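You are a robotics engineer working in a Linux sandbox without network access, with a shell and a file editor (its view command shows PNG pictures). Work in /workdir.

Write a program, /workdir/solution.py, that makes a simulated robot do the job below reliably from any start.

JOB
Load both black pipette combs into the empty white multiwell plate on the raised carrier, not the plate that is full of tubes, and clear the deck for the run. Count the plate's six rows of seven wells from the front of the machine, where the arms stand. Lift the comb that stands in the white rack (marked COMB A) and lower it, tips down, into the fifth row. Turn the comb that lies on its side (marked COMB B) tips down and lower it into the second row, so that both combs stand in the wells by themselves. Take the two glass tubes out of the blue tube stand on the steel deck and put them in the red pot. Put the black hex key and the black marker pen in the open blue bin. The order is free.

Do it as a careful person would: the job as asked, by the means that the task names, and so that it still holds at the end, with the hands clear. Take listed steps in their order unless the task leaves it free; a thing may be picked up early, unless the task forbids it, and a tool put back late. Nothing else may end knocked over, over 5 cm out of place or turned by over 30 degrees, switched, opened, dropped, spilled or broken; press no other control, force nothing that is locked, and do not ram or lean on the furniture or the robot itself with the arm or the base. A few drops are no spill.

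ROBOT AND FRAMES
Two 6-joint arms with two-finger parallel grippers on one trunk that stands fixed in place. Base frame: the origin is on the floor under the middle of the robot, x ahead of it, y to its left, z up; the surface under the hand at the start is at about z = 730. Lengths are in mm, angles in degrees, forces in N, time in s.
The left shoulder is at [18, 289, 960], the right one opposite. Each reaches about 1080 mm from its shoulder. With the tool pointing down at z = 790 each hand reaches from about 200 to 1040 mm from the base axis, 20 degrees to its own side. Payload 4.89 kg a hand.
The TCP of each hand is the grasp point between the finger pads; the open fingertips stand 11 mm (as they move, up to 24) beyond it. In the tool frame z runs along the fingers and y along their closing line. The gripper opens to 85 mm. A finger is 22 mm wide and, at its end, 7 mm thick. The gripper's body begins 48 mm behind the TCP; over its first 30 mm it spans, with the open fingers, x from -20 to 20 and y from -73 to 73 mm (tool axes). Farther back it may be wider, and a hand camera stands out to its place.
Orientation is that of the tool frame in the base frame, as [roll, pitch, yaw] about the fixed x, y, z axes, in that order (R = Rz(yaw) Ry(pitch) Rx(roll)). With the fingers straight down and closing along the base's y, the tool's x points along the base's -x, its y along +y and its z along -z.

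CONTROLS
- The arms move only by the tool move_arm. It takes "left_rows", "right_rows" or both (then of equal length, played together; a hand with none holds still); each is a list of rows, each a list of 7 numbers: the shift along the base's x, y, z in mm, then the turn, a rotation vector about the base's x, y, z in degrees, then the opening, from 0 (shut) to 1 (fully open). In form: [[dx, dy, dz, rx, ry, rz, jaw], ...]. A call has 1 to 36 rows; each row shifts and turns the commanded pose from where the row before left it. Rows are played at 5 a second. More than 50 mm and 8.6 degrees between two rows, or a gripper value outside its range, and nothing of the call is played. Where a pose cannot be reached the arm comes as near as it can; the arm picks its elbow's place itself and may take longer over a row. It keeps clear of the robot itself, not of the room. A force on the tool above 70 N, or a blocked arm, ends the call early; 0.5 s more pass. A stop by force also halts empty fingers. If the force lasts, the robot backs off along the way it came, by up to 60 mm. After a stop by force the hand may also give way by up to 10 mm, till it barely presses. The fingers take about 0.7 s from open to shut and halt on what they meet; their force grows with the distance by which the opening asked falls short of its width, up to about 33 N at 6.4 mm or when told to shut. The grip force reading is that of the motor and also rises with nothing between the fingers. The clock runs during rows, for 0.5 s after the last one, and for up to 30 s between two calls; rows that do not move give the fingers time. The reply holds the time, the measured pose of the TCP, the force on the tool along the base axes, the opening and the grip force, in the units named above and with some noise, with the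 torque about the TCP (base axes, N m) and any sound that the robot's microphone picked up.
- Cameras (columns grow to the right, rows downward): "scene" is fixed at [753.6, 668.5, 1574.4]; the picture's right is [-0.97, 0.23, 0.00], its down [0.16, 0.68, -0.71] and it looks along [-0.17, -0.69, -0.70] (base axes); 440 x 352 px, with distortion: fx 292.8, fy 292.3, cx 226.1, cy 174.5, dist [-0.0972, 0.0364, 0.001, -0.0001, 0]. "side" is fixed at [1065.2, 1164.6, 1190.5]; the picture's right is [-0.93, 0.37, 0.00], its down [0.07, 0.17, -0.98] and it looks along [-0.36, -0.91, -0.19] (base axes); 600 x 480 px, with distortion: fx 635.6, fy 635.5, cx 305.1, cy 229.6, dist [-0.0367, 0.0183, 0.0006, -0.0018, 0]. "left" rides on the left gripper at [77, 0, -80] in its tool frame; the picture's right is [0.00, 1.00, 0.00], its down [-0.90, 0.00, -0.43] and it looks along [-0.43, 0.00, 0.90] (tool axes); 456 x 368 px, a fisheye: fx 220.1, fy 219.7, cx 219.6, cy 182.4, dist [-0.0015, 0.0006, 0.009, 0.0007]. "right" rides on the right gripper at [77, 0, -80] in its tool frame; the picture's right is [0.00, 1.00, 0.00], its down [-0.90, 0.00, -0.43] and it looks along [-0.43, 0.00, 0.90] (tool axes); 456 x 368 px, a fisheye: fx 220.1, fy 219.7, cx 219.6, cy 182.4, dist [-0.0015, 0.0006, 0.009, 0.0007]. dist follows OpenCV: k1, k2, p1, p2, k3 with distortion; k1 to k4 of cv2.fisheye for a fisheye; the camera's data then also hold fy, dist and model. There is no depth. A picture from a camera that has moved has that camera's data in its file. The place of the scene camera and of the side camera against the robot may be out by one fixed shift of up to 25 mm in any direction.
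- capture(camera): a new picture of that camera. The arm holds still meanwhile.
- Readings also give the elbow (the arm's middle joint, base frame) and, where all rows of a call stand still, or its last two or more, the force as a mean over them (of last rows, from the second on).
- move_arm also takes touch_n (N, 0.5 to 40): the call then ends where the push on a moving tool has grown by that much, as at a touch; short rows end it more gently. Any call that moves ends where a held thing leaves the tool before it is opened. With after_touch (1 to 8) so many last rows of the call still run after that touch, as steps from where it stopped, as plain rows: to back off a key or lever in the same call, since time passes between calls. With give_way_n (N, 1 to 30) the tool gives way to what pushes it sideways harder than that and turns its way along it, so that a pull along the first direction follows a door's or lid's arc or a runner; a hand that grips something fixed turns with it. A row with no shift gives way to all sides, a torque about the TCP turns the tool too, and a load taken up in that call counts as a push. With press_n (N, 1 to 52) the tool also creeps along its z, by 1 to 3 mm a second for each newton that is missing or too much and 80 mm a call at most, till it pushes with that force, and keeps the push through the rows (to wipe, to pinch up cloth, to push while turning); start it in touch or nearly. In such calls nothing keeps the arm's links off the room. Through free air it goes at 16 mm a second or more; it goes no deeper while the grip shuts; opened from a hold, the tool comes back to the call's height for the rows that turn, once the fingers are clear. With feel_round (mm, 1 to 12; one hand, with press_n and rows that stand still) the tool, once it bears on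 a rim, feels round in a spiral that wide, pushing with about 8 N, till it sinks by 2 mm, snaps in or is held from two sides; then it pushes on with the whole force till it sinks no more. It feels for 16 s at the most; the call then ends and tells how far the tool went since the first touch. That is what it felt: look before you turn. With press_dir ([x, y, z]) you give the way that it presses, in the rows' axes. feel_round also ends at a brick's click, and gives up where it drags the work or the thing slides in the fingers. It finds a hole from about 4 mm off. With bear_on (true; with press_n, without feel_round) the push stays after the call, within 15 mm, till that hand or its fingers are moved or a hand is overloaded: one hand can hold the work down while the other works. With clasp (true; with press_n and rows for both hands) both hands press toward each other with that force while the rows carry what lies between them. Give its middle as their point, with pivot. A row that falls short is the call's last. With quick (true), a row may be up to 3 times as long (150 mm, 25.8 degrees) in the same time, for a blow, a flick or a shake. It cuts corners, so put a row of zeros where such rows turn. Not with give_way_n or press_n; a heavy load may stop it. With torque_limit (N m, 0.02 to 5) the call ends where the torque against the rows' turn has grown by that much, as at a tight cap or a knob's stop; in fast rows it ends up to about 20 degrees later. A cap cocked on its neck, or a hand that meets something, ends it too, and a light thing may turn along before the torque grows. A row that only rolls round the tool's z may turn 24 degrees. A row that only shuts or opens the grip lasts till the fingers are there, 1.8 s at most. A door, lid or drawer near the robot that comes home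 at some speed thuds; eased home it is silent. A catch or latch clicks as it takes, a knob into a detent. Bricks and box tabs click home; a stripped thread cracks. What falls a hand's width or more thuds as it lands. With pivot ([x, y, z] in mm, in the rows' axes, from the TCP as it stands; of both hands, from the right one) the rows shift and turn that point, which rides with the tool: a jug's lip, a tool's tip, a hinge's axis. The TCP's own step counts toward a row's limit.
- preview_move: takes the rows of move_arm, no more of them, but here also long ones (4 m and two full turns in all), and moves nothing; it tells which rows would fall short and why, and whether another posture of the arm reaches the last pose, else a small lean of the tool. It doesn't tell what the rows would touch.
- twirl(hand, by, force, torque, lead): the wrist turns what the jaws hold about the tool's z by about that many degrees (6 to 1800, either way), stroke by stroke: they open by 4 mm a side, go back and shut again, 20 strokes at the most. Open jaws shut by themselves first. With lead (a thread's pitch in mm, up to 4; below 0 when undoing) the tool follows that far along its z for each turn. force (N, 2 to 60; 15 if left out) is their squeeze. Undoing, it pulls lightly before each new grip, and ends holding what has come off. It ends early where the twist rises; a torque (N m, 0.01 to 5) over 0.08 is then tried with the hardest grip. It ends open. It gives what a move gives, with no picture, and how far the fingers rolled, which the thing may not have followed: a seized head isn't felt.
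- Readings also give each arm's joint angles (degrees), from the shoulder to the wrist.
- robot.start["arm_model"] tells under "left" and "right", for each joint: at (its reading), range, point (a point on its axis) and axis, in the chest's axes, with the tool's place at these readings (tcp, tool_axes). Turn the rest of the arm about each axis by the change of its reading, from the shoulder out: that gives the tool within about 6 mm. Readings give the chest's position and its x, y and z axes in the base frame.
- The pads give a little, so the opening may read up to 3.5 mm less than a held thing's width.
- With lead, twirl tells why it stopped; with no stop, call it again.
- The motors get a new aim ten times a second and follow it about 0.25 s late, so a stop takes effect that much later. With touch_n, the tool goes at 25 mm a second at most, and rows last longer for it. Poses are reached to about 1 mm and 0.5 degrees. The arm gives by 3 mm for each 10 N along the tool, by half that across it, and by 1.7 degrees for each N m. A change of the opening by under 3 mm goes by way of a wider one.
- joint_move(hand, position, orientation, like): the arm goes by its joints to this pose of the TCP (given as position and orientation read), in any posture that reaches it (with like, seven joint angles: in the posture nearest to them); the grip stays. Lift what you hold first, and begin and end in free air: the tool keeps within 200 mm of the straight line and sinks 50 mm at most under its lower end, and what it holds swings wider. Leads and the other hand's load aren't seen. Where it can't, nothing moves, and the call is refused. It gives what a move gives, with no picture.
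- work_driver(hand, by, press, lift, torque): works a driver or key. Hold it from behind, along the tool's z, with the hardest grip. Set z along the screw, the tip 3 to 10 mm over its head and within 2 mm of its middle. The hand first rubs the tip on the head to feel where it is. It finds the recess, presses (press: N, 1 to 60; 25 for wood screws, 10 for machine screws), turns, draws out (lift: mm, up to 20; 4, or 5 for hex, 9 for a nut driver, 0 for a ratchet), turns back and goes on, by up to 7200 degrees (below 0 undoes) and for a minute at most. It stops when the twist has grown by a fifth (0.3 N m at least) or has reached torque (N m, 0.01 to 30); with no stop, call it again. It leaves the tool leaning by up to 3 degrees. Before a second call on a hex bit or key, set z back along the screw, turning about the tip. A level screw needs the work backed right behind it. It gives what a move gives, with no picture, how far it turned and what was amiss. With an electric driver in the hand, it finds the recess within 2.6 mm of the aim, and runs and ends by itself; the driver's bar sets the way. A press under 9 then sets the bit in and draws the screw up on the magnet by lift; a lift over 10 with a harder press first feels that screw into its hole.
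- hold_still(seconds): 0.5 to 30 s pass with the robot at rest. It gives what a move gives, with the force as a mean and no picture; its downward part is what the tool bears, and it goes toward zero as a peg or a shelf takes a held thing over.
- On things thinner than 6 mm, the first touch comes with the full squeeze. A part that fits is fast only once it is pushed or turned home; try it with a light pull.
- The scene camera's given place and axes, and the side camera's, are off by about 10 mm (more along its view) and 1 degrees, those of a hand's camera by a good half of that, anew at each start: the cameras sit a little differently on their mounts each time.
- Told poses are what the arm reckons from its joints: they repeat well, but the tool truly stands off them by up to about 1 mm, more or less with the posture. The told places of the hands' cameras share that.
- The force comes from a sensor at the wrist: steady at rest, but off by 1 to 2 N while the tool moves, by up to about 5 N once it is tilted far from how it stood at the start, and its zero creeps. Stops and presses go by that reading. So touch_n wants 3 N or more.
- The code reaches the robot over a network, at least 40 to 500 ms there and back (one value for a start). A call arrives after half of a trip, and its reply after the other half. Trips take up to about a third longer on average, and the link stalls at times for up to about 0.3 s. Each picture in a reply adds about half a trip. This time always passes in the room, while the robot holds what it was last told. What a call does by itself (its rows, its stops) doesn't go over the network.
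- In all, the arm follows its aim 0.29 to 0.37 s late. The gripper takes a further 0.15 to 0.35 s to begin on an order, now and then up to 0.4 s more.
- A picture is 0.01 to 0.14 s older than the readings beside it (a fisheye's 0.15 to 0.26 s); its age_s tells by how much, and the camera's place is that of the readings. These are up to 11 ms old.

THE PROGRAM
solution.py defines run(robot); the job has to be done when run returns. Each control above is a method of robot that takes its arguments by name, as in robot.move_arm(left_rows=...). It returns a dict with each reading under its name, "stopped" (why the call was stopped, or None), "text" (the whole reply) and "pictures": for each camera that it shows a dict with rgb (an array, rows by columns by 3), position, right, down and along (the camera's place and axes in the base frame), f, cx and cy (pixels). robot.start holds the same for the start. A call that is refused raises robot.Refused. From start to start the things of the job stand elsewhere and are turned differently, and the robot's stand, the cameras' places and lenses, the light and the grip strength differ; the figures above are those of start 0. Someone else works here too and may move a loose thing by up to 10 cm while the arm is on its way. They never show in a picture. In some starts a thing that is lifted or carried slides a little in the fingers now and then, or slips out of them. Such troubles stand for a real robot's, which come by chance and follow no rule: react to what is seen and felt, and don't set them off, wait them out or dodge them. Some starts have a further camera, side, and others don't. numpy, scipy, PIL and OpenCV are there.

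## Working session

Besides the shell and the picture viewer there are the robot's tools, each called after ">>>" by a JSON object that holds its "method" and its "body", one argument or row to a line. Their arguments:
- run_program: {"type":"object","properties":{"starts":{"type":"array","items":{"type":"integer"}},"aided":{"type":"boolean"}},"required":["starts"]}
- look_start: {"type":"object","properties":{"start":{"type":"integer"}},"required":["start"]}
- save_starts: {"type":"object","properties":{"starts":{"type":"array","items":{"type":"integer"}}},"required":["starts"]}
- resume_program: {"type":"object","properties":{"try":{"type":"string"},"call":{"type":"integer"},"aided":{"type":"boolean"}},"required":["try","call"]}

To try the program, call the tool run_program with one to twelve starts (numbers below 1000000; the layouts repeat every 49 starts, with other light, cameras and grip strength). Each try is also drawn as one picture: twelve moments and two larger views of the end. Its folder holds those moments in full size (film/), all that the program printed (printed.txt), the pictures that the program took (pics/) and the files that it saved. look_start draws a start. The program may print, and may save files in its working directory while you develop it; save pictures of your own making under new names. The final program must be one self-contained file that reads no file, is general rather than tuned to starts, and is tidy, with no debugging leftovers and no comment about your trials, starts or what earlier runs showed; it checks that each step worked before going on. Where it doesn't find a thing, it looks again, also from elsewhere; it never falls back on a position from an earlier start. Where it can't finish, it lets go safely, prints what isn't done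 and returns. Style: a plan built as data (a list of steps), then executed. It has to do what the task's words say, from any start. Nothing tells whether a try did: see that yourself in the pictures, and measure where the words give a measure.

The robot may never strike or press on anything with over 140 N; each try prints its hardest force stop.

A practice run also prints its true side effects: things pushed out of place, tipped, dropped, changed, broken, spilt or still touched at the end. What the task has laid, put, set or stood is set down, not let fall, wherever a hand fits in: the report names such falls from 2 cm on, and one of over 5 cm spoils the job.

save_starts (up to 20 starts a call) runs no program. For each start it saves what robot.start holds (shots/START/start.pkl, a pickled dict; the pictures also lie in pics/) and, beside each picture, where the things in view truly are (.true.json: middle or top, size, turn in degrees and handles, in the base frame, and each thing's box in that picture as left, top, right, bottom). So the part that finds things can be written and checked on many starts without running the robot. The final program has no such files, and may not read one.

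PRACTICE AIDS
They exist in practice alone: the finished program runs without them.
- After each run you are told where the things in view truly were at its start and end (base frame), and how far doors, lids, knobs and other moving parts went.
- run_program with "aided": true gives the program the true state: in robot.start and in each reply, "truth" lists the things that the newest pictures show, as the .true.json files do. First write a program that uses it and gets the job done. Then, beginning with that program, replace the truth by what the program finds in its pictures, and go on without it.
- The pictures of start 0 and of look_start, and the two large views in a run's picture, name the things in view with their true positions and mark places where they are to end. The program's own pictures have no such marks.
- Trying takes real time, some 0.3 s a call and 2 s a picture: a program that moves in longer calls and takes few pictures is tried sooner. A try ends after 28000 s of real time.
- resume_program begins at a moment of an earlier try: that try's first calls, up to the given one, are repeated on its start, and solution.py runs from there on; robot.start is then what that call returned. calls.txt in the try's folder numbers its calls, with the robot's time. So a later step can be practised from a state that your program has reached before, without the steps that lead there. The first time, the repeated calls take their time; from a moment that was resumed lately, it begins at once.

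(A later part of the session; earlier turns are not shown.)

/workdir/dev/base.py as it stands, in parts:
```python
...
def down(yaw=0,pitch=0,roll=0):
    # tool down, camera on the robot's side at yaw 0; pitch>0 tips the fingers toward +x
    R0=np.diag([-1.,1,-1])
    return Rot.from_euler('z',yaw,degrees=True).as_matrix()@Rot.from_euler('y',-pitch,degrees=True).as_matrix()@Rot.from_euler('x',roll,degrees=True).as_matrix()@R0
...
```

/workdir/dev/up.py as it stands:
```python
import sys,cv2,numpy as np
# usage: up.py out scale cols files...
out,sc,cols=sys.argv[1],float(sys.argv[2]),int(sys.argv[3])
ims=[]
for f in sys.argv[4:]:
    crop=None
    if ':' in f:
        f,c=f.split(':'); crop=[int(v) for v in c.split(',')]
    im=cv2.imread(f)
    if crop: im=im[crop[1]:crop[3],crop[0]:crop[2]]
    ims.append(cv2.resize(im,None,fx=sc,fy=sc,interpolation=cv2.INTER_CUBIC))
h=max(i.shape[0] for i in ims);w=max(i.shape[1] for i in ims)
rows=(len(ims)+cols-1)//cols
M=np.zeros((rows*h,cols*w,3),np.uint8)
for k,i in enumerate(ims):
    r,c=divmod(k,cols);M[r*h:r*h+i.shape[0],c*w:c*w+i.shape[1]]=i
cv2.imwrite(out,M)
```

View /workdir/tmp/a.png

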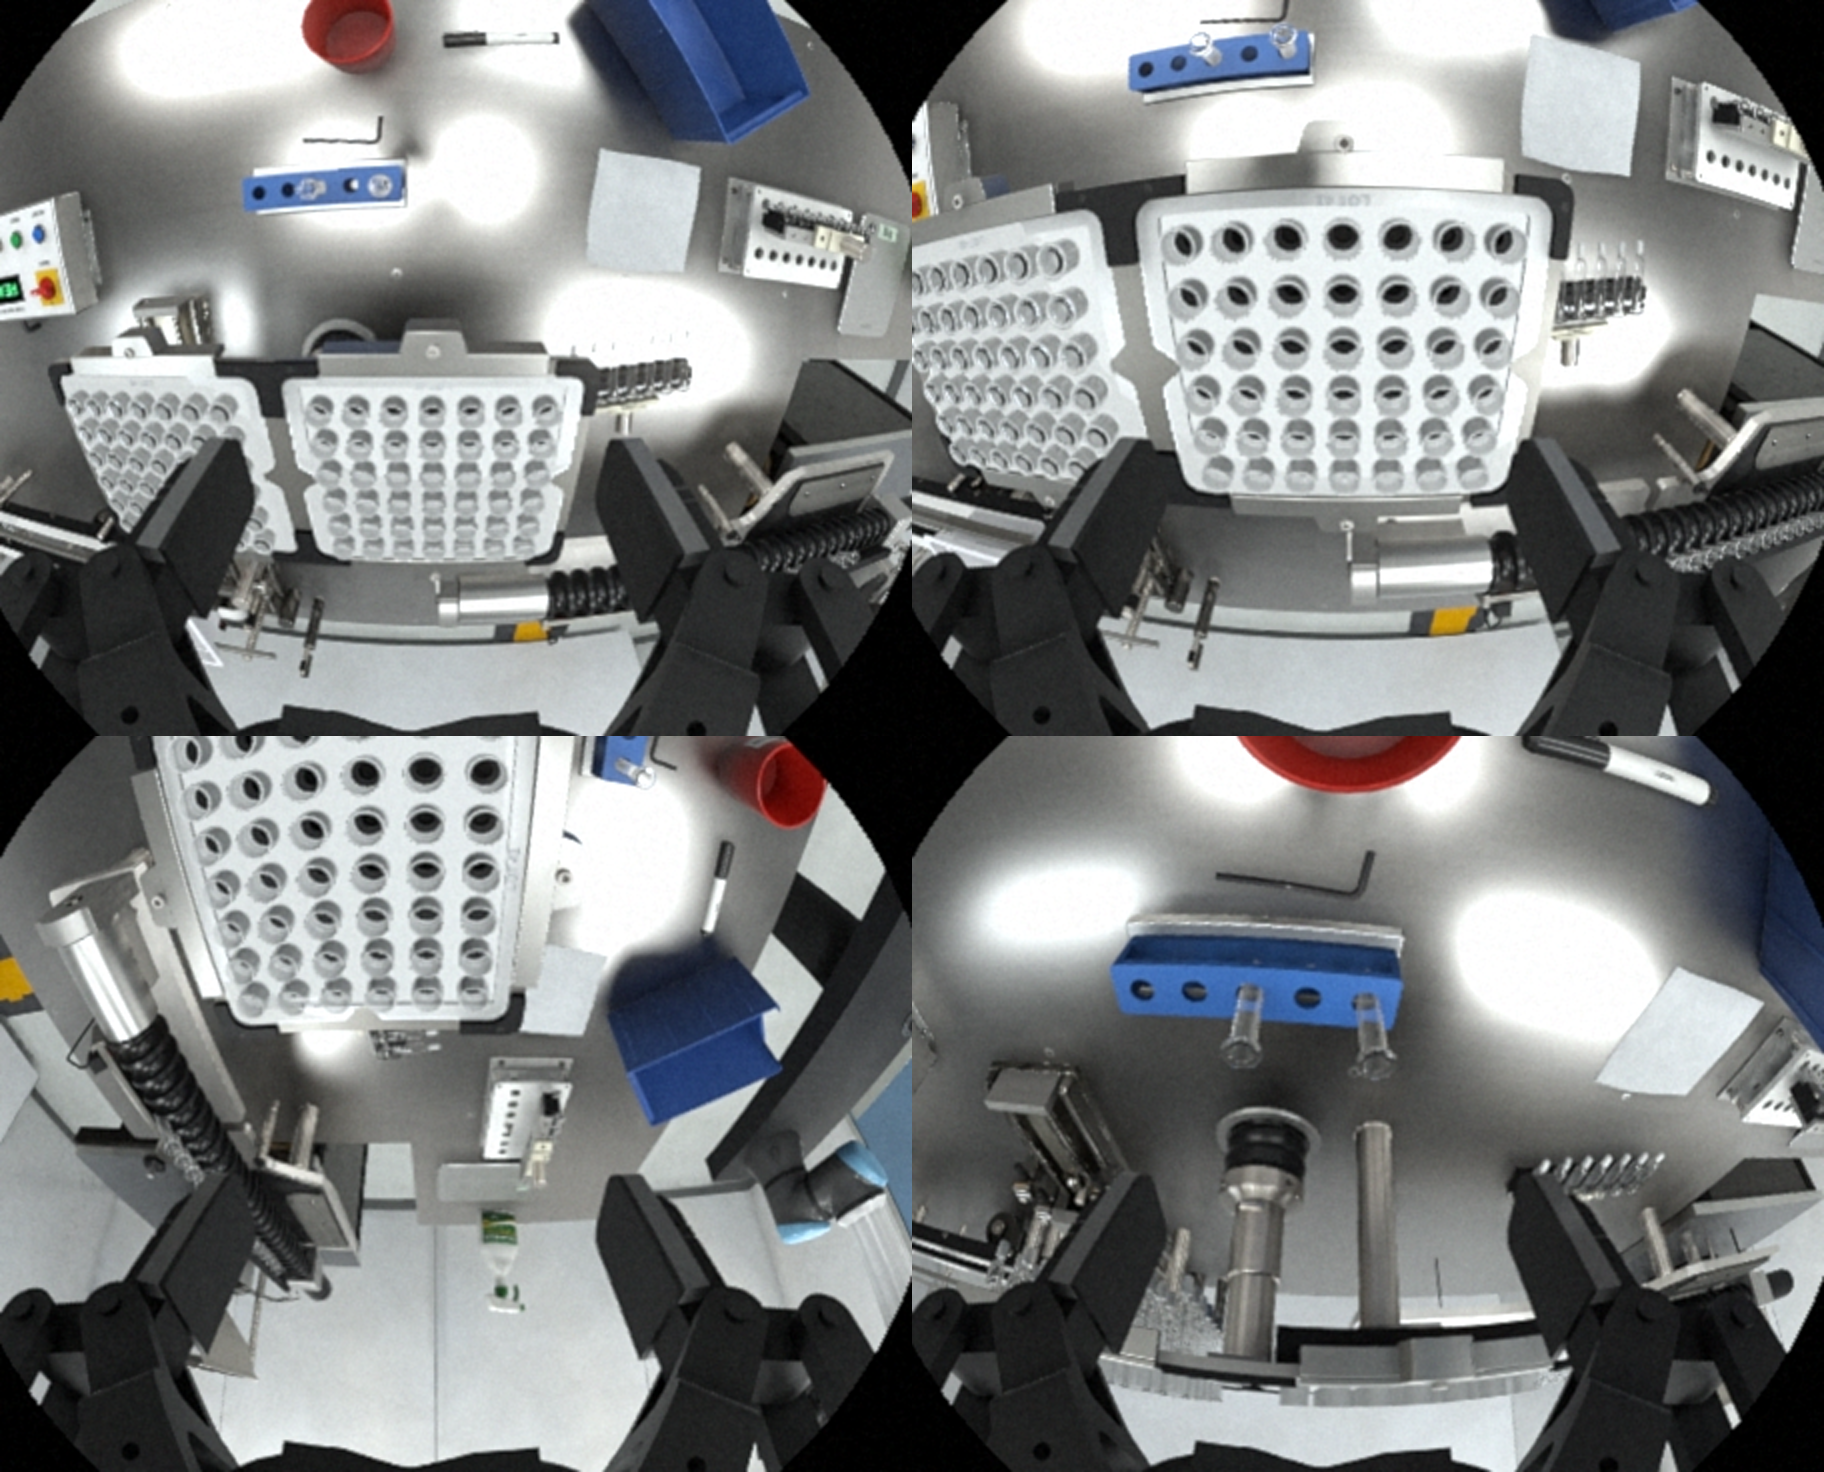

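View /workdir/tmp/b.png

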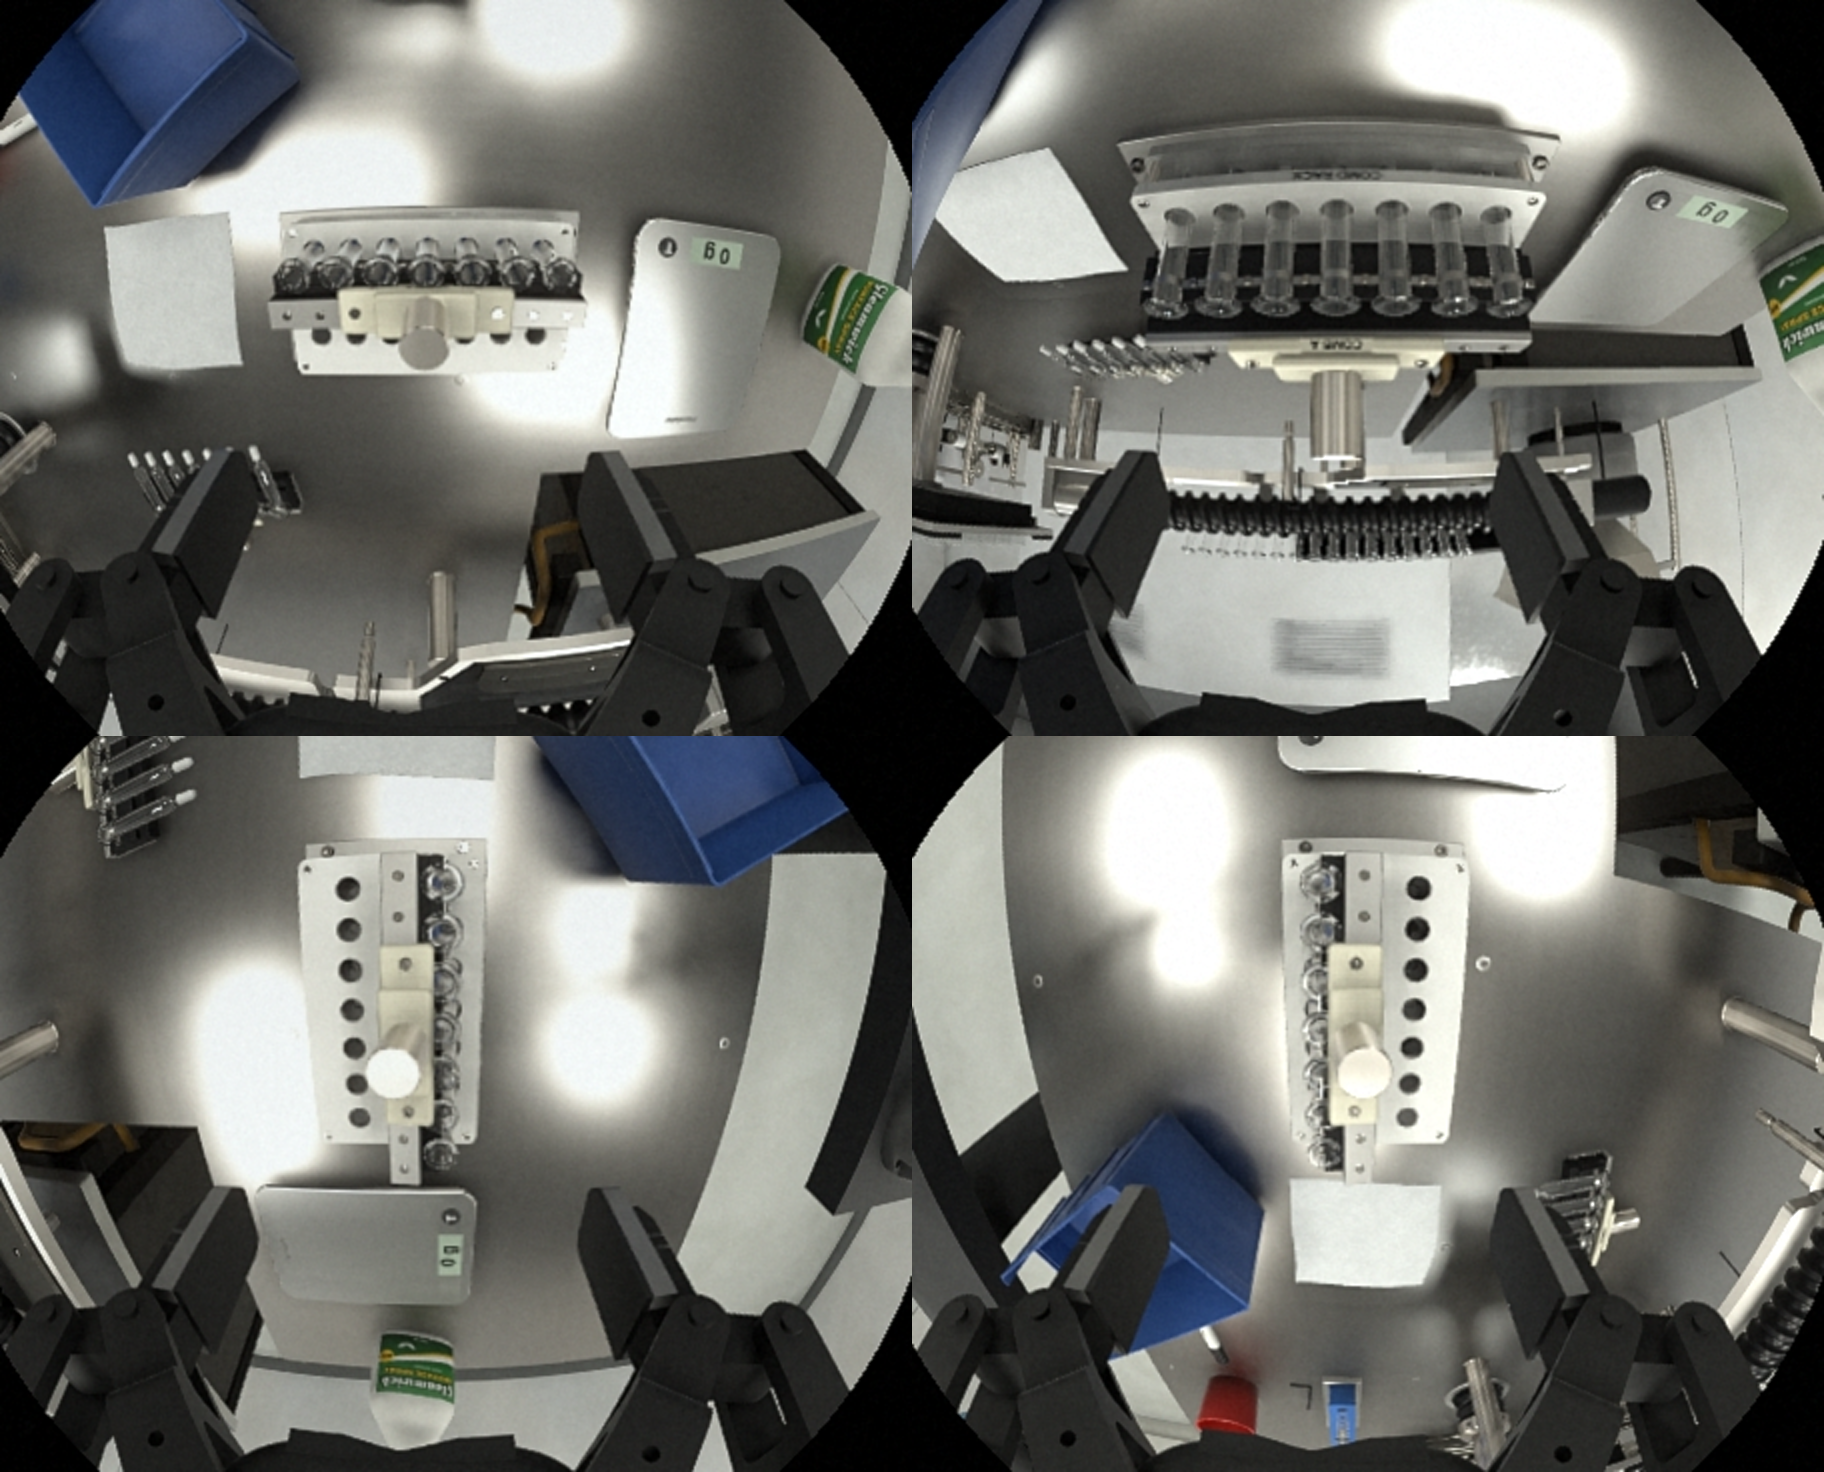

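View /workdir/tmp/c.png

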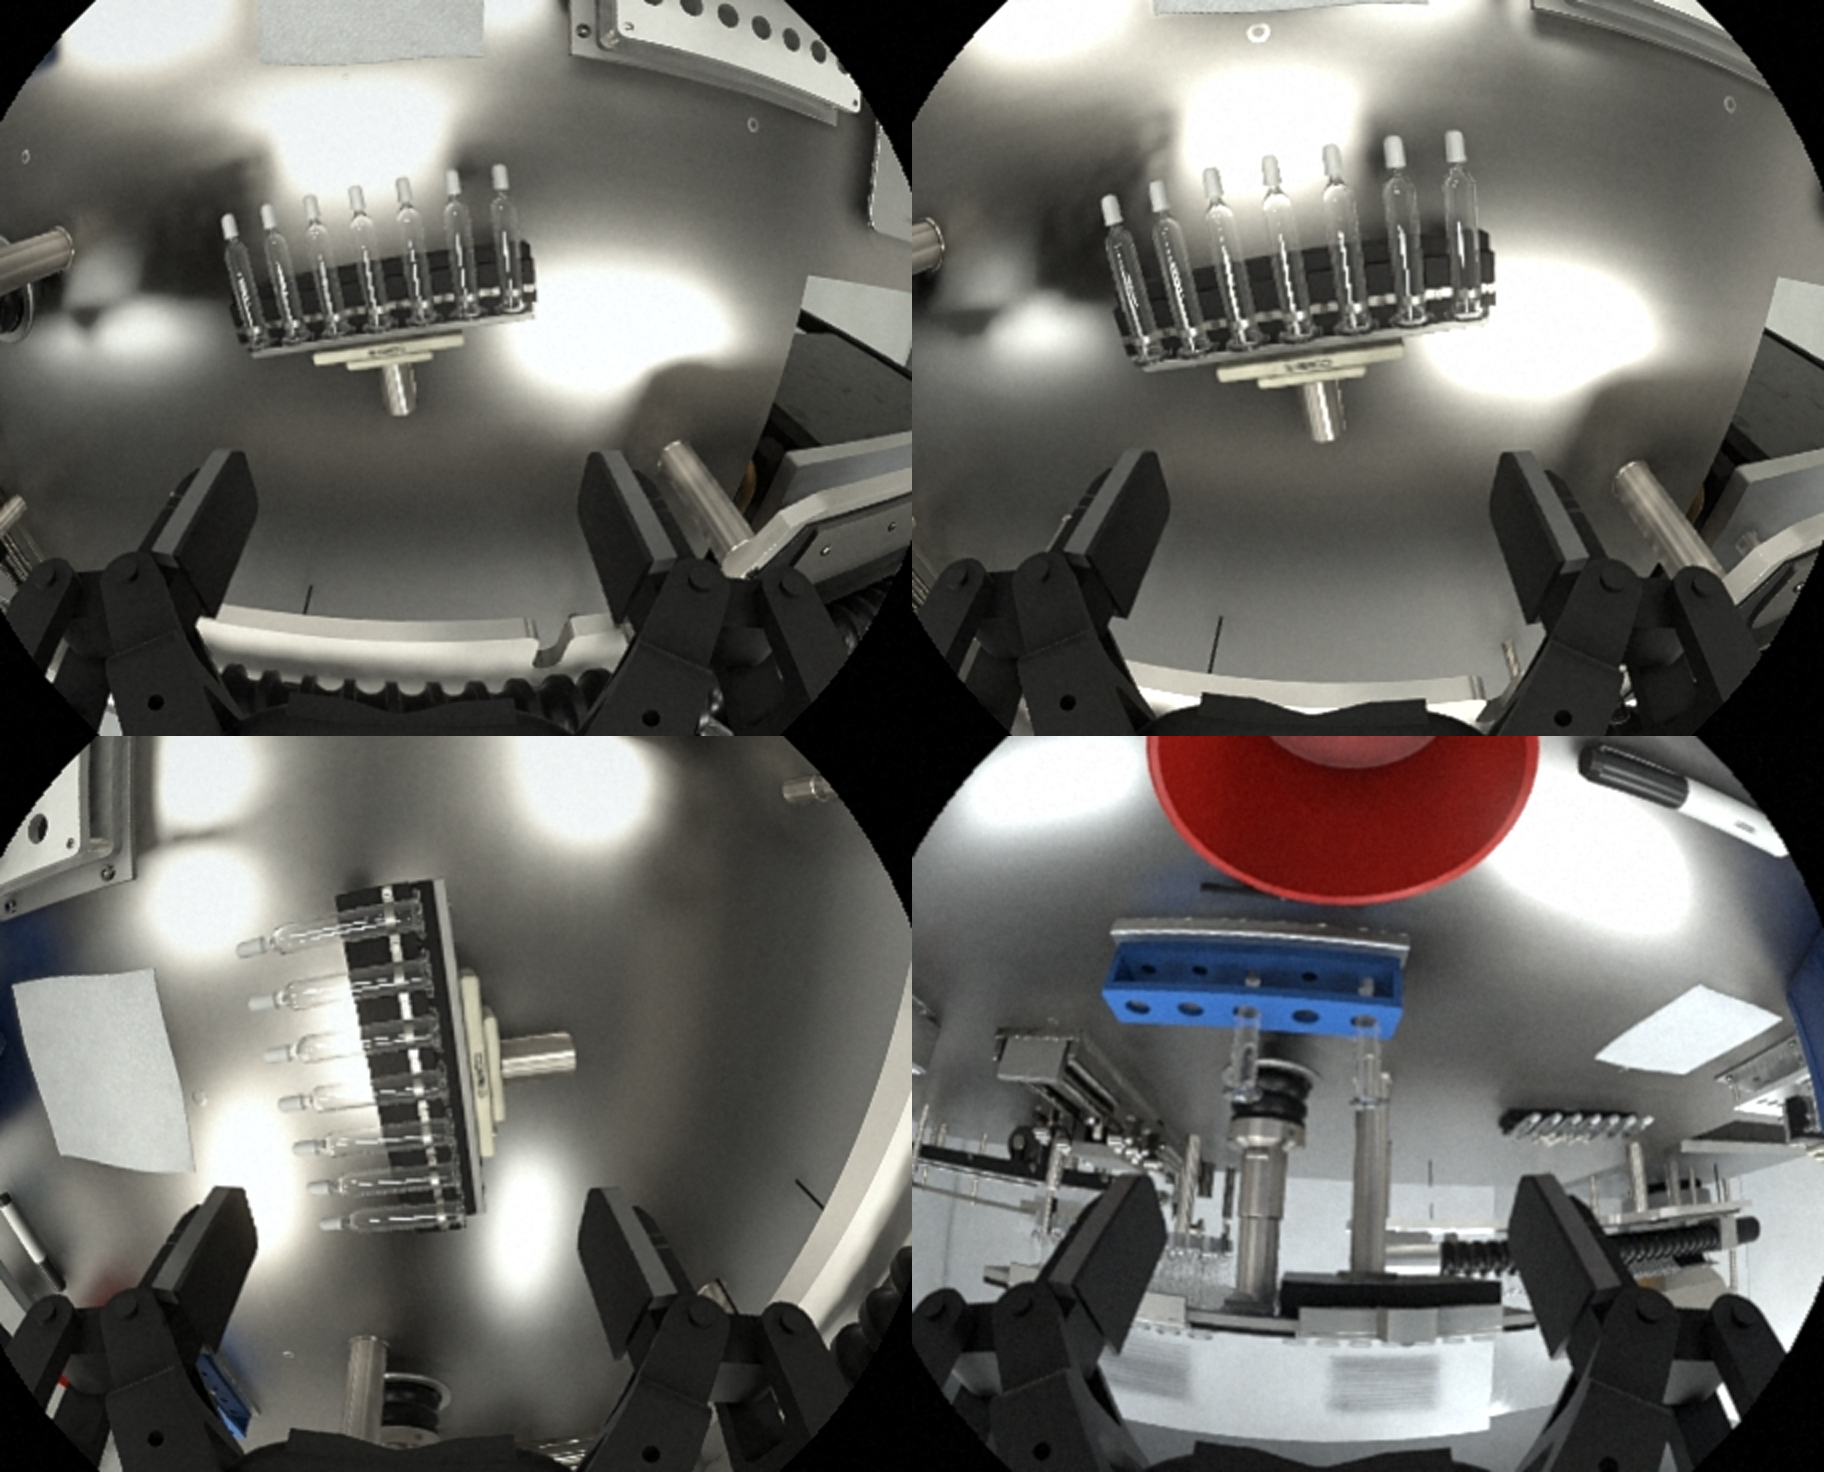

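```bash
cd /workdir; P=runs/004_start0/pics; python3 dev/up.py tmp/a.png 6 1 $P/004_right.png:100,80,340,260; cat $P/004_right.json
```

```text
{"position": [755.5, -182.3, 1228.2], "right": [0.0029, 1.0, 0.0006], "down": [0.9006, -0.0029, 0.4345], "along": [0.4345, -0.0007, -0.9007], "f": 220.1, "cx": 219.6, "cy": 182.4, "fy": 219.7, "dist": [-0.0015, 0.0006, 0.009, 0.0007], "model": "fisheye", "age_s": 0.174}
```

View /workdir/tmp/a.png

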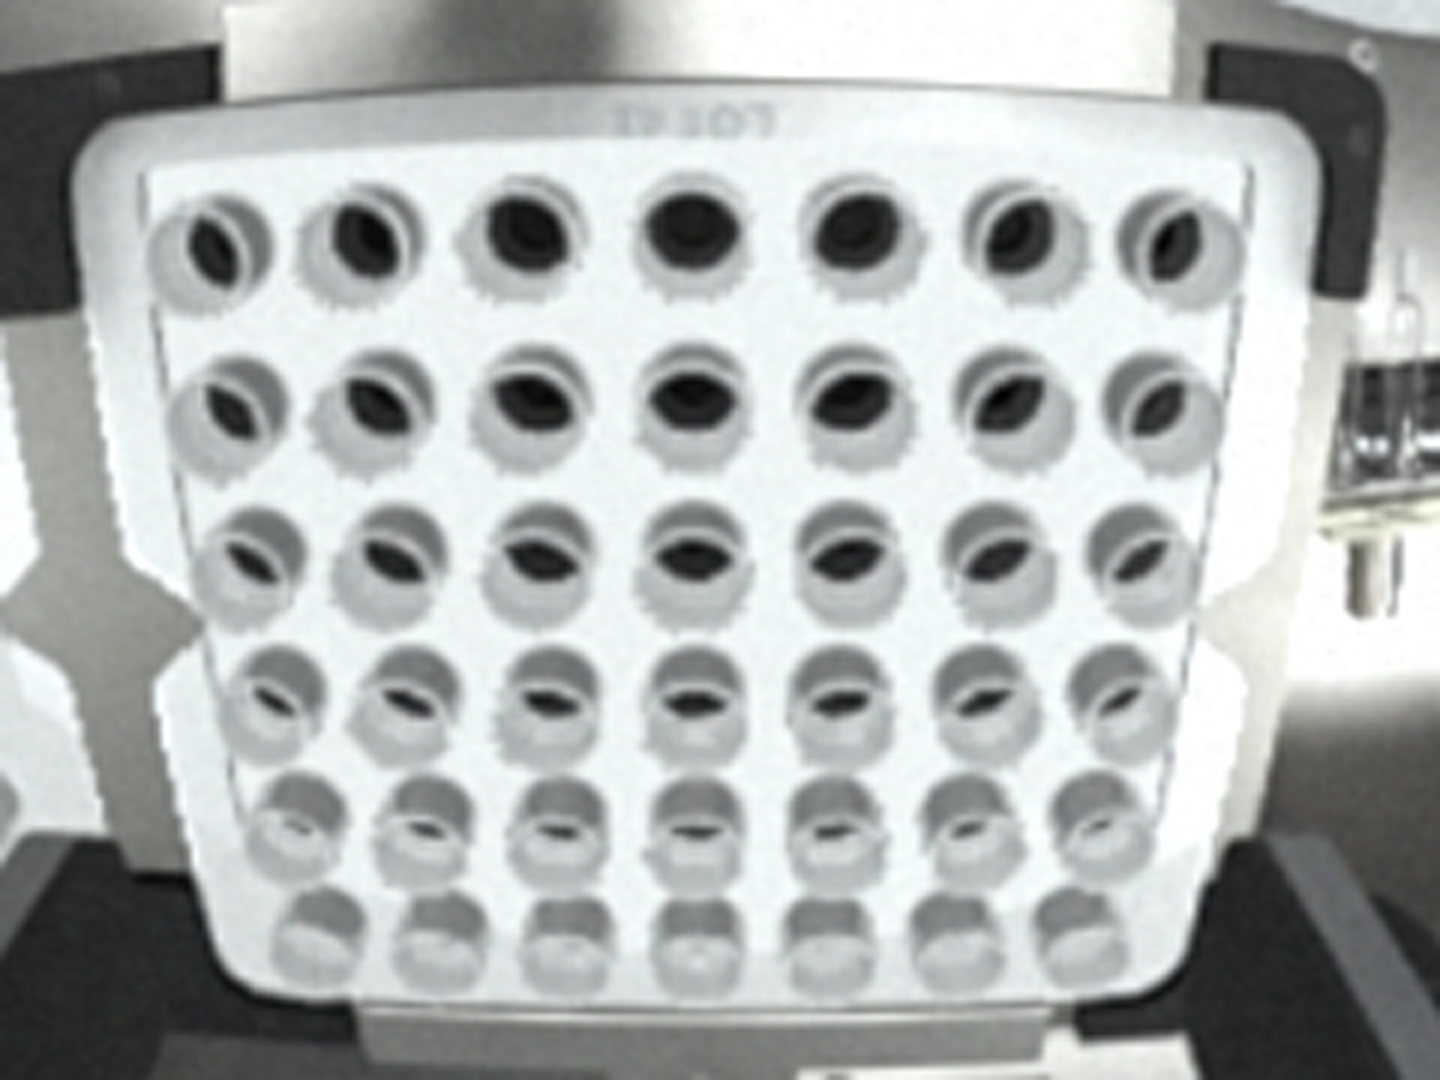

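```bash
cd /workdir; cat > dev/kin.py <<'E'
import numpy as np
from scipy.spatial.transform import Rotation as Rot
def turn(axis,deg):
    a=np.asarray(axis,float); a=a/np.linalg.norm(a); t=np.radians(deg)
    K=np.array([[0,-a[2],a[1]],[a[2],0,-a[0]],[-a[1],a[0],0]])
    return np.eye(3)+np.sin(t)*K+(1-np.cos(t))*K@K
class Kin:
    def __init__(s,start,hand):
        m=start['arm_model'][hand]
        s.used=[i for i,a in enumerate(m['axis']) if np.linalg.norm(a)>.5]
        C=np.array(start['chest axes'],float).T; c=np.array(start['chest position'],float)
        s.pt=np.array(m['point'])[s.used]@C.T+c
        s.ax=np.array(m['axis'])[s.used]@C.T; s.ax/=np.linalg.norm(s.ax,axis=1)[:,None]
        s.at=np.array(m['at'])[s.used]; s.rng=np.array(m['range'])[s.used]
        s.p0=C@np.array(m['tcp'])+c
        s.R0=Rot.from_matrix(C@np.array(m['tool_axes']).T).as_matrix()
    def fk(s,q):
        R=np.eye(3);t=np.zeros(3);P=[];A=[]
        for pt,ax,d in zip(s.pt,s.ax,q-s.at):
            P.append(R@pt+t);A.append(R@ax)
            r=turn(ax,d); t=R@(pt-r@pt)+t; R=R@r
        return R@s.p0+t,R@s.R0,np.array(P),np.array(A)
    def ik(s,p,R,q,it=60):
        q=np.array(q,float)
        for _ in range(it):
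            p1,R1,P,A=s.fk(q)
            e=np.r_[p-p1,200*Rot.from_matrix(R@R1.T).as_rotvec()]
            if np.linalg.norm(e)<.05: break
            J=np.r_[np.cross(A,p1-P).T,200*A.T]
            d=np.degrees(np.linalg.solve(J.T@J+25*np.eye(6),J.T@e))
            d*=min(1,15/np.abs(d).max())
            q=np.clip(q+d,s.rng[:,0],s.rng[:,1])
        return q,np.linalg.norm(e)
E
cat > dev/t1.py <<'E'
import sys;sys.path.insert(0,'dev')
from kin import *; from base import *
import re
st=pickle.load(open('shots/0/start.pkl','rb'))
K={h:Kin(st,h) for h in('left','right')}
for l in open('runs/004_start0/printed.txt'):
    m=re.match(r'(left|right) t .* pos (\[.*?\]) .* q (\[.*?\])',l)
    if m:
        k=K[m[1]];q=np.array(eval(m[3]))[k.used]
        print(m[1],(k.fk(q)[0]-eval(m[2])).round(1),end='; ')
print()
def test(h,p,R):
    k=K[h];q=k.at.copy();p0,R0,_,_=k.fk(q)
    rv=Rot.from_matrix(R@R0.T).as_rotvec()
    for t in np.linspace(0,1,20):
        q,e=k.ik(p0+t*(np.array(p)-p0),Rot.from_rotvec(rv*t).as_matrix()@R0,q)
    return q.round(0),round(e,1)
for y in (-50,0,50):
  for X in (550,600,650):
    for b in (0,5,10,15,20,25):
        q,e=test('left',[X+330,99+y,755],down(8,b))
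        if e<.5 and q[2]>8: print('B',X,y,b,q);break
for y in (-50,0,50):
  for X in (550,650):
    for yaw in (0,20,40):
      for b in (0,10,20,30,40,45,50,60):
        q,e=test('right',[X+12,340+y,880],down(yaw,b))
        if e<.5 and q[2]>10: print('A right',X,y,yaw,b,q);break
      for b in (0,10,20,30,40,45,50,60):
        q,e=test('right',[X+290,-183+y,1150],down(yaw,b))
        if e<.5 and q[2]>10: print('   row5 right',X,y,yaw,b,q);break
E
python3 dev/t1.py
```

```text
right [ 0.1 -0.1  0.1]; right [ 0.1 -0.5  0.1]; right [ 0.2 -0.4  0.1]; right [ 0.1  0.5 -0.2]; right [-0.6  0.5  0.5]; right [ 0.2  0.6 -0.1]; right [ 0.2 -0.5 -0.6]; right [-0.   0.3  0.3]; right [ 0.3 -0.1 -0.2]; right [-0.2 -0.2 -0.1]; right [-0.2  0.3 -0.6]; left [0.1 0.4 0. ]; left [ 0.4  0.2 -0. ]; left [-0.3 -0.2 -0.8]; left [-0.4 -0.5 -0.4]; left [ 0.3 -0.2  0.6]; left [ 0.2 -0.1  0.1]; left [-0.2  0.3 -0.5]; left [-0.   0.4 -0. ]; left [ 0.2  0.5 -0.2]; left [ 0.1  0.5 -1.1]; left [0.3 0.  0.2]; 
B 550 -50 0 [ 16.  73.  29. 102.  90.  24.]
B 600 -50 10 [ 16.  78.  22. 109.  94.  24.]
B 650 -50 25 [ 17.  82.  21. 126. 100.  23.]
B 550 0 0 [ 13.  69.  39. 107.  90.  21.]
B 600 0 5 [ 12.  77.  24. 105.  92.  20.]
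B 650 0 15 [ 13.  84.  12. 110.  95.  20.]
B 550 50 0 [  9.  66.  45. 111.  90.  17.]
B 600 50 0 [ 9. 77. 22. 99. 90. 17.]
B 650 50 10 [  9.  83.  12. 104.  93.  17.]
A right 550 -50 0 0 [46. 61. 36. 97. 90. 46.]
   row5 right 550 -50 0 10 [ 4. 39. 39. 88. 91.  4.]
A right 550 -50 20 0 [46. 61. 36. 97. 90. 26.]
   row5 right 550 -50 20 10 [  3.  39.  39.  88.  87. -17.]
A right 550 -50 40 0 [46. 61. 36. 97. 90.  6.]
   row5 right 550 -50 40 10 [  2.  40.  37.  85.  84. -38.]
A right 650 -50 0 10 [43. 72. 17. 96. 97. 43.]
   row5 right 650 -50 0 20 [ 4. 55. 15. 89. 91.  4.]
A right 650 -50 20 10 [ 42.  68.  24. 102.  94.  22.]
   row5 right 650 -50 20 20 [  2.  54.  16.  89.  84. -17.]
A right 650 -50 40 10 [ 41.  67.  28. 104.  90.   1.]
   row5 right 650 -50 40 30 [ -2.  46.  35. 104.  71. -38.]
A right 550 0 0 10 [ 50.  66.  28. 100.  98.  50.]
   row5 right 550 0 0 10 [ 8. 42. 34. 86. 91.  8.]
A right 550 0 20 10 [ 49.  63.  34. 106.  95.  29.]
   row5 right 550 0 20 10 [  7.  42.  35.  86.  88. -13.]
A right 550 0 40 10 [ 48.  62.  37. 109.  91.   8.]
   row5 right 550 0 40 10 [  6.  43.  33.  83.  84. -34.]
A right 650 0 0 30 [ 49.  73.  22. 116. 112.  45.]
   row5 right 650 0 0 30 [  8.  47.  35. 111.  94.   7.]
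A right 650 0 20 20 [ 46.  72.  21. 111.  99.  24.]
   row5 right 650 0 20 30 [  5.  46.  36. 111.  82. -13.]
A right 650 0 40 20 [ 44.  68.  28. 116.  91.   4.]
   row5 right 650 0 40 30 [  2.  48.  31. 104.  72. -34.]
A right 550 50 0 30 [ 56.  70.  26. 114. 115.  52.]
   row5 right 550 50 0 10 [12. 46. 26. 82. 92. 11.]
A right 550 50 20 20 [ 53.  68.  28. 113. 101.  31.]
   row5 right 550 50 20 10 [10. 46. 27. 83. 88. -9.]
A right 550 50 40 20 [ 51.  65.  35. 120.  94.  10.]
   row5 right 550 50 40 10 [  9.  47.  25.  81.  85. -30.]
   row5 right 650 50 0 30 [ 11.  51.  27. 107.  96.  10.]
A right 650 50 20 40 [ 50.  73.  27. 137. 109.  24.]
   row5 right 650 50 20 30 [  8.  49.  30. 109.  84. -10.]
A right 650 50 40 30 [ 47.  73.  24. 127.  93.   6.]
   row5 right 650 50 40 30 [  5.  51.  25. 102.  74. -31.]
```

```bash
cd /workdir; cat > dev/base.py <<'E'
import numpy as np, pickle
from scipy.spatial.transform import Rotation as Rot
def rotm(rpy): return Rot.from_euler('xyz',rpy,degrees=True).as_matrix()
def tool(yaw=0,pitch=0,spin=0):
    # fingers lean by pitch toward heading yaw; spin about the tool's own axis (about +z when down)
    R0=np.diag([-1.,1,-1])
    return Rot.from_euler('ZYZ',[yaw,-pitch,spin],degrees=True).as_matrix()@R0
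class Rig:
    def __init__(s,robot):
        s.r=robot; s.last=robot.start; s.log=[]
        s.j={h:min(1.,robot.start[h+'_finger_gap']/85) for h in('left','right')}
    def pose(s,h): return np.array(s.last[h+'_position'],float),rotm(s.last[h+'_orientation'])
    def go(s,h,p=None,R=None,jaw=None,step=40,ang=7,still=2,d=None,quiet=False,**kw):
        p0,R0=s.pose(h)
        p=p0 if p is None else np.array(p,float); R=R0 if R is None else R; jaw=s.j[h] if jaw is None else jaw
        if d is not None: p=p+d
        dd=p-p0; rv=Rot.from_matrix(R@R0.T).as_rotvec(degrees=True)
        n=max(1,int(np.ceil(max(np.linalg.norm(dd)/step,np.linalg.norm(rv)/ang))))
        rows=[list(dd/n)+list(rv/n)+[jaw] for _ in range(n)]+[[0]*6+[jaw]]*still
        for i in range(0,len(rows),36):
            o=s.r.move_arm(**{h+'_rows':[[float(v) for v in r] for r in rows[i:i+36]]},**kw)
            s.last=o
            if o['stopped']: break
        s.j[h]=jaw
        e=np.array(o[h+'_position'])-p
        if not quiet: print(h,'t',o['time'],'pos',o[h+'_position'],'err',e.round(1),'aerr',round(np.degrees(Rot.from_matrix(rotm(o[h+'_orientation'])@R.T).magnitude()),2),'F',o[h+'_contact_force'],'T',o[h+'_wrist_torque'],'gap',o[h+'_finger_gap'],o[h+'_grasp_force'],'q',[round(v) for v in o[h+'_joint angles']],o['stopped'])
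        return o
    def jaw(s,h,jaw):
        o=s.r.move_arm(**{h+'_rows':[[0]*6+[jaw]]*4}); s.last=o; s.j[h]=jaw
        print(h,'jaw',jaw,o[h+'_finger_gap'],o[h+'_grasp_force'],'F',o[h+'_contact_force'],'T',o[h+'_wrist_torque'],o['stopped'])
    def cap(s,c,tag=''):
        o=s.r.capture(camera=c); o['tag']=tag; o['cam']=c; o['state']=s.last; s.log.append(o); return o
    def save(s,name='log.pkl'): pickle.dump(s.log,open(name,'wb'))
    def camat(s,h,c,R,tag=''):
        s.go(h,np.array(c)-R@np.array([77,0,-80.]),R,quiet=False); s.cap(h,tag)
E
cat > dev/e2.py <<'E'
def run(robot):
    g=Rig(robot)
    g.go('right',[650,-183,1200],tool())
    g.camat('right',[740,-183,1220],tool(0,0),'plate')
    g.camat('right',[790,-183,1180],tool(0,20),'plate')
    g.camat('right',[850,-260,1200],tool(0,20,70),'plate')
    g.camat('right',[880,-220,1220],tool(10,25,130),'plate')
    g.camat('right',[860,-100,1220],tool(0,20,0),'plate') if 0 else None
    g.go('right',[760,-183,1170],tool(0,20))
    g.camat('right',[850,-110,1200],tool(0,20,-70),'plate')
    g.camat('right',[880,-160,1220],tool(10,25,-130),'plate')
    g.go('right',[760,-183,1170],tool(0,20,-40))
    g.go('right',[478,-292,1200],tool())
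    g.camat('left',[680,340,1050],tool(0,-15),'A')
    g.camat('left',[680,240,1000],tool(0,0,90),'A')
    g.camat('left',[780,300,990],tool(0,0,150),'A')
    g.go('left',[650,340,1000],tool())
    g.camat('left',[680,440,1000],tool(0,0,-90),'A')
    g.camat('left',[780,380,990],tool(0,0,-150),'A')
    g.go('left',[650,340,1000],tool())
    g.camat('left',[550,340,960],tool(0,25),'A')
    g.go('left',[650,340,1000],tool())
    g.camat('left',[830,91,930],tool(0,10),'B')
    g.camat('left',[860,91,890],tool(0,10),'B')
    g.go('left',[900,120,900],tool(0,20,-70))
    g.camat('left',[900,170,900],tool(0,20,-90),'B')
    g.camat('left',[950,130,920],tool(-20,25,-130),'B')
    g.go('left',[880,120,920],tool(0,20,-40))
    g.go('left',[500,420,1200],tool(0))
    g.save()
E
cat dev/base.py dev/e2.py > solution.py
```

```text
(no output)
```

>>> {"method": "run_program", "body": {
  "starts": [0],
  "aided": true
}}

```text
start 0: the program ran to its end; ended at 87 s after 42 calls; force stops 0; side effects: none; picture: runs/005_start0/film.png
truly, at the start (base frame, mm): pipette comb middle [650.0, 340.0, 815.0], turned -90.0 degrees; left plate fifth row top [926.0, -183.0, 964.0], turned -90.0 degrees; pipette comb middle [915.0, 91.0, 751.0], turned -82.0 degrees; left plate second row top [836.0, -183.0, 964.0], turned -90.0 degrees; glass tube middle [650.0, -236.0, 788.0], turned -90.0 degrees; reject pot middle [471.0, -270.0, 773.0], turned 15.0 degrees; glass tube middle [650.0, -308.0, 788.0], turned -90.0 degrees; hex key middle [581.0, -291.0, 732.0], turned 84.0 degrees; parts bin middle [441.0, 115.0, 792.0], turned -54.0 degrees; marker pen middle [469.0, -106.0, 739.0], turned -84.0 degrees; glass tube middle [805.0, -350.0, 955.0], turned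 -90.0 degrees; glass tube middle [805.0, -378.0, 955.0], turned -90.0 degrees; glass tube middle [805.0, -407.0, 955.0], turned -90.0 degrees; glass tube middle [805.0, -435.0, 955.0], turned -90.0 degrees; glass tube middle [836.0, -350.0, 955.0], turned -90.0 degrees; glass tube middle [836.0, -378.0, 955.0], turned -90.0 degrees
truly, at the end (base frame, mm): pipette comb middle [650.0, 340.0, 815.0], turned -90.0 degrees; left plate fifth row top [926.0, -183.0, 964.0], turned -90.0 degrees; pipette comb middle [915.0, 91.0, 751.0], turned -82.0 degrees; left plate second row top [836.0, -183.0, 964.0], turned -90.0 degrees; glass tube middle [650.0, -236.0, 788.0], turned -90.0 degrees; reject pot middle [471.0, -270.0, 773.0], turned 15.0 degrees; glass tube middle [650.0, -308.0, 788.0], turned -90.0 degrees; hex key middle [581.0, -291.0, 732.0], turned 84.0 degrees; parts bin middle [441.0, 115.0, 792.0], turned -54.0 degrees; marker pen middle [469.0, -106.0, 739.0], turned -84.0 degrees; glass tube middle [805.0, -350.0, 955.0], turned -90.0 degrees; glass tube middle [805.0, -378.0, 955.0], turned -90.0 degrees; glass tube middle [805.0, -407.0, 955.0], turned -90.0 degrees; glass tube middle [805.0, -435.0, 955.0], turned -90.0 degrees; glass tube middle [836.0, -350.0, 955.0], turned -90.0 degrees; glass tube middle [836.0, -378.0, 955.0], turned -90.0 degrees
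truly, parts that move: plate carrier turns from 0 (shut) to 180 (open) degrees: 0 at the start, 0 to 0 on the way, 0 at the end; digital scale tare button slides from 0 (shut) to 2 (open) mm: -0 at the start, -0 to -0 on the way, -0 at the end; black feed screw turns from 0 (shut) to 360 (open) degrees: -0 at the start, -0 to -0 on the way, -0 at the end
.26 F [0.4, -0.3, 1.0] T [0.03, -0.01, 0.02] gap 85.3 0.1 q [-4, 36, 0, 67, 88, 91, -4] None
left t 38.9 pos [680.4, 316.8, 921.1] err [ 0.4 -0.2  1.1] aerr 0.46 F [-0.2, 0.5, 0.2] T [-0.07, -0.03, 0.01] gap 85.3 0.0 q [-3, 24, 0, 95, 119, 90, 87] None
left t 42.0 pos [714.2, 337.9, 910.4] err [ 0.9 -0.6  0.4] aerr 0.46 F [-0.1, 0.4, 0.2] T [-0.07, -0.03, 0.01] gap 85.3 0.0 q [-5, 28, 0, 90, 118, 90, 146] None
left t 47.8 pos [650.1, 340.3, 1000.3] err [0.1 0.3 0.3] aerr 0.22 F [0.2, 0.0, 0.5] T [0.01, 0.01, 0.01] gap 85.3 0.1 q [-5, 15, 0, 94, 109, 90, -5] None
left t 51.5 pos [680.0, 362.1, 919.7] err [ 0.  -0.9 -0.3] aerr 0.14 F [-0.1, 0.1, 0.7] T [-0.02, -0.02, 0.01] gap 85.3 0.1 q [-7, 23, 0, 96, 119, 90, -97] None
left t 54.7 pos [713.1, 341.4, 909.8] err [-0.2 -0.1 -0.2] aerr 0.25 F [-0.1, 0.0, 0.3] T [0.0, -0.03, 0.0] gap 85.3 0.2 q [-5, 28, 0, 90, 118, 90, -155] None
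left t 60.5 pos [649.6, 339.8, 1000.0] err [-0.4 -0.2  0. ] aerr 0.3 F [0.0, -0.1, 0.5] T [0.01, -0.01, 0.01] gap 85.3 0.1 q [-5, 15, 0, 94, 109, 90, -5] None
left t 62.4 pos [653.7, 339.8, 920.2] err [ 0.1 -0.2  0.2] aerr 0.22 F [-1.4, 1.1, -0.5] T [-0.15, -0.21, -0.1] gap 85.3 0.0 q [-6, 15, 0, 120, 159, 87, -6] None
left t 64.6 pos [650.5, 339.3, 999.9] err [ 0.5 -0.7 -0.1] aerr 0.44 F [-0.2, 0.2, 0.3] T [-0.02, -0.02, 0.02] gap 85.3 0.0 q [-5, 15, 0, 94, 109, 90, -5] None
left t 67.7 pos [918.5, 91.5, 864.5] err [-1.2  0.5 -0.1] aerr 0.41 F [-0.5, 0.8, -0.4] T [-0.11, -0.09, -0.04] gap 85.3 0.0 q [13, 64, 0, 34, 108, 92, 12] None
left t 69.5 pos [950.2, 91.5, 824.7] err [0.5 0.5 0.1] aerr 0.14 F [-0.5, 0.9, 0.0] T [-0.13, -0.09, -0.03] gap 85.3 0.1 q [13, 75, 0, 19, 104, 92, 13] None
left t 73.1 pos [899.3, 120.1, 899.9] err [-0.7  0.1 -0.1] aerr 0.22 F [-1.2, 0.8, -0.5] T [-0.12, -0.19, -0.07] gap 85.3 0.1 q [12, 52, 0, 56, 128, 94, -58] None
left t 74.8 pos [928.0, 93.2, 824.3] err [ 0.6  0.2 -0.5] aerr 0.24 F [-1.2, 0.9, -0.5] T [-0.12, -0.19, -0.07] gap 85.3 0.0 q [14, 63, 0, 47, 130, 94, -77] None
left t 78.0 pos [918.7, 78.5, 827.0] err [-0.7  0.1  0.4] aerr 0.16 F [-1.1, 1.1, -1.0] T [-0.17, -0.2, -0.07] gap 85.3 0.0 q [12, 60, 0, 56, 141, 87, -137] None
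left t 82.5 pos [880.6, 119.8, 919.5] err [ 0.6 -0.2 -0.5] aerr 0.47 F [-0.8, 0.4, -0.3] T [-0.06, -0.13, -0.07] gap 85.3 0.0 q [12, 49, 0, 60, 129, 94, -29] None
left t 86.7 pos [499.8, 419.6, 1200.2] err [-0.2 -0.4  0.2] aerr 0.33 F [0.0, 0.4, 0.1] T [-0.06, -0.01, -0.01] gap 85.3 0.0 q [-18, -9, 0, 90, 81, 90, -18] None
```

```bash
cd /workdir; head -13 runs/005_start0/printed.txt | cut -c1-200; P=runs/005_start0/pics; ls $P | grep png | tr '\n' ' '; python3 dev/up.py tmp/a.png 1.3 3 $(ls $P/*_right.png | grep -v 000_);  python3 dev/up.py tmp/b.png 1.1 4 $(ls $P/*_left.png | grep -v 000_)
```

```text
right t 2.3 pos [650.3, -182.9, 1199.9] err [ 0.3  0.1 -0.1] aerr 0.14 F [-0.4, 0.7, -0.8] T [-0.07, -0.05, 0.0] gap 85.3 0.2 q [10, 19, 0, 59, 78, 90, 10] None
right t 4.5 pos [816.5, -182.9, 1140.0] err [-0.5  0.1  0. ] aerr 0.14 F [-0.5, 0.2, 0.7] T [-0.02, -0.05, 0.0] gap 85.3 0.0 q [8, 48, 0, 22, 70, 90, 8] None
right t 6.4 pos [890.0, -182.7, 1131.3] err [0.3 0.3 0.1] aerr 0.31 F [-0.1, 1.2, 0.8] T [-0.14, 0.01, -0.04] gap 85.3 0.1 q [8, 43, 0, 39, 102, 93, 7] None
right t 9.8 pos [901.8, -187.7, 1134.5] err [-0.3 -0.1  0.7] aerr 0.2 F [-0.3, 0.5, 0.6] T [-0.06, -0.02, 0.02] gap 85.3 0.0 q [7, 45, 0, 34, 100, 92, -63] None
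right t 13.1 pos [859.0, -164.0, 1126.2] err [ 0.1 -0.2 -0.4] aerr 0.25 F [0.0, 1.5, 1.2] T [-0.17, 0.07, -0.04] gap 85.3 0.0 q [8, 35, 0, 56, 116, 89, -131] None
right t 18.5 pos [759.0, -181.9, 1170.2] err [-1.   1.1  0.2] aerr 0.27 F [-0.6, 0.9, 0.8] T [-0.09, -0.03, -0.01] gap 85.3 0.0 q [9, 22, 0, 66, 108, 93, 9] None
right t 21.8 pos [902.1, -181.8, 1133.5] err [-0.   0.6 -0.3] aerr 0.44 F [0.2, 1.6, 0.6] T [-0.21, 0.05, -0.04] gap 85.3 0.0 q [8, 46, 0, 33, 98, 93, 78] None
right t 24.8 pos [879.6, -220.4, 1126.8] err [ 0.2 -0.4  0.2] aerr 0.3 F [0.0, 1.2, 1.4] T [-0.13, 0.09, -0.02] gap 85.3 0.1 q [4, 35, 0, 55, 115, 88, 124] None
right t 28.6 pos [759.3, -183.4, 1170.2] err [-0.7 -0.4  0.2] aerr 0.14 F [-0.2, 0.7, 0.4] T [-0.06, -0.04, 0.03] gap 85.3 0.0 q [9, 22, 0, 66, 108, 93, 49] None
right t 31.3 pos [477.8, -292.3, 1199.8] err [-0.2 -0.3 -0.2] aerr 0.32 F [-0.6, 0.8, -0.2] T [-0.08, -0.09, 0.01] gap 85.3 0.2 q [-1, -9, 0, 90, 80, 90, -1] None
left t 34.7 pos [733.7, 340.6, 952.7] err [ 0.   0.6 -0.1] aerr 0.26 F [0.4, -0.3, 1.0] T [0.03, -0.01, 0.02] gap 85.3 0.1 q [-4, 36, 0, 67, 88, 91, -4] None
left t 38.9 pos [680.4, 316.8, 921.1] err [ 0.4 -0.2  1.1] aerr 0.46 F [-0.2, 0.5, 0.2] T [-0.07, -0.03, 0.01] gap 85.3 0.0 q [-3, 24, 0, 95, 119, 90, 87] None
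left t 42.0 pos [714.2, 337.9, 910.4] err [ 0.9 -0.6  0.4] aerr 0.46 F [-0.1, 0.4, 0.2] T [-0.07, -0.03, 0.01] gap 85.3 0.0 q [-5, 28, 0, 90, 118, 90, 146] None
000_left.png 000_right.png 000_scene.png 000_side.png 003_right.png 006_right.png 008_right.png 011_right.png 015_right.png 018_right.png 023_left.png 026_left.png 028_left.png 032_left.png 035_left.png 039_left.png 043_left.png 045_left.png 049_left.png 051_left.png 
```

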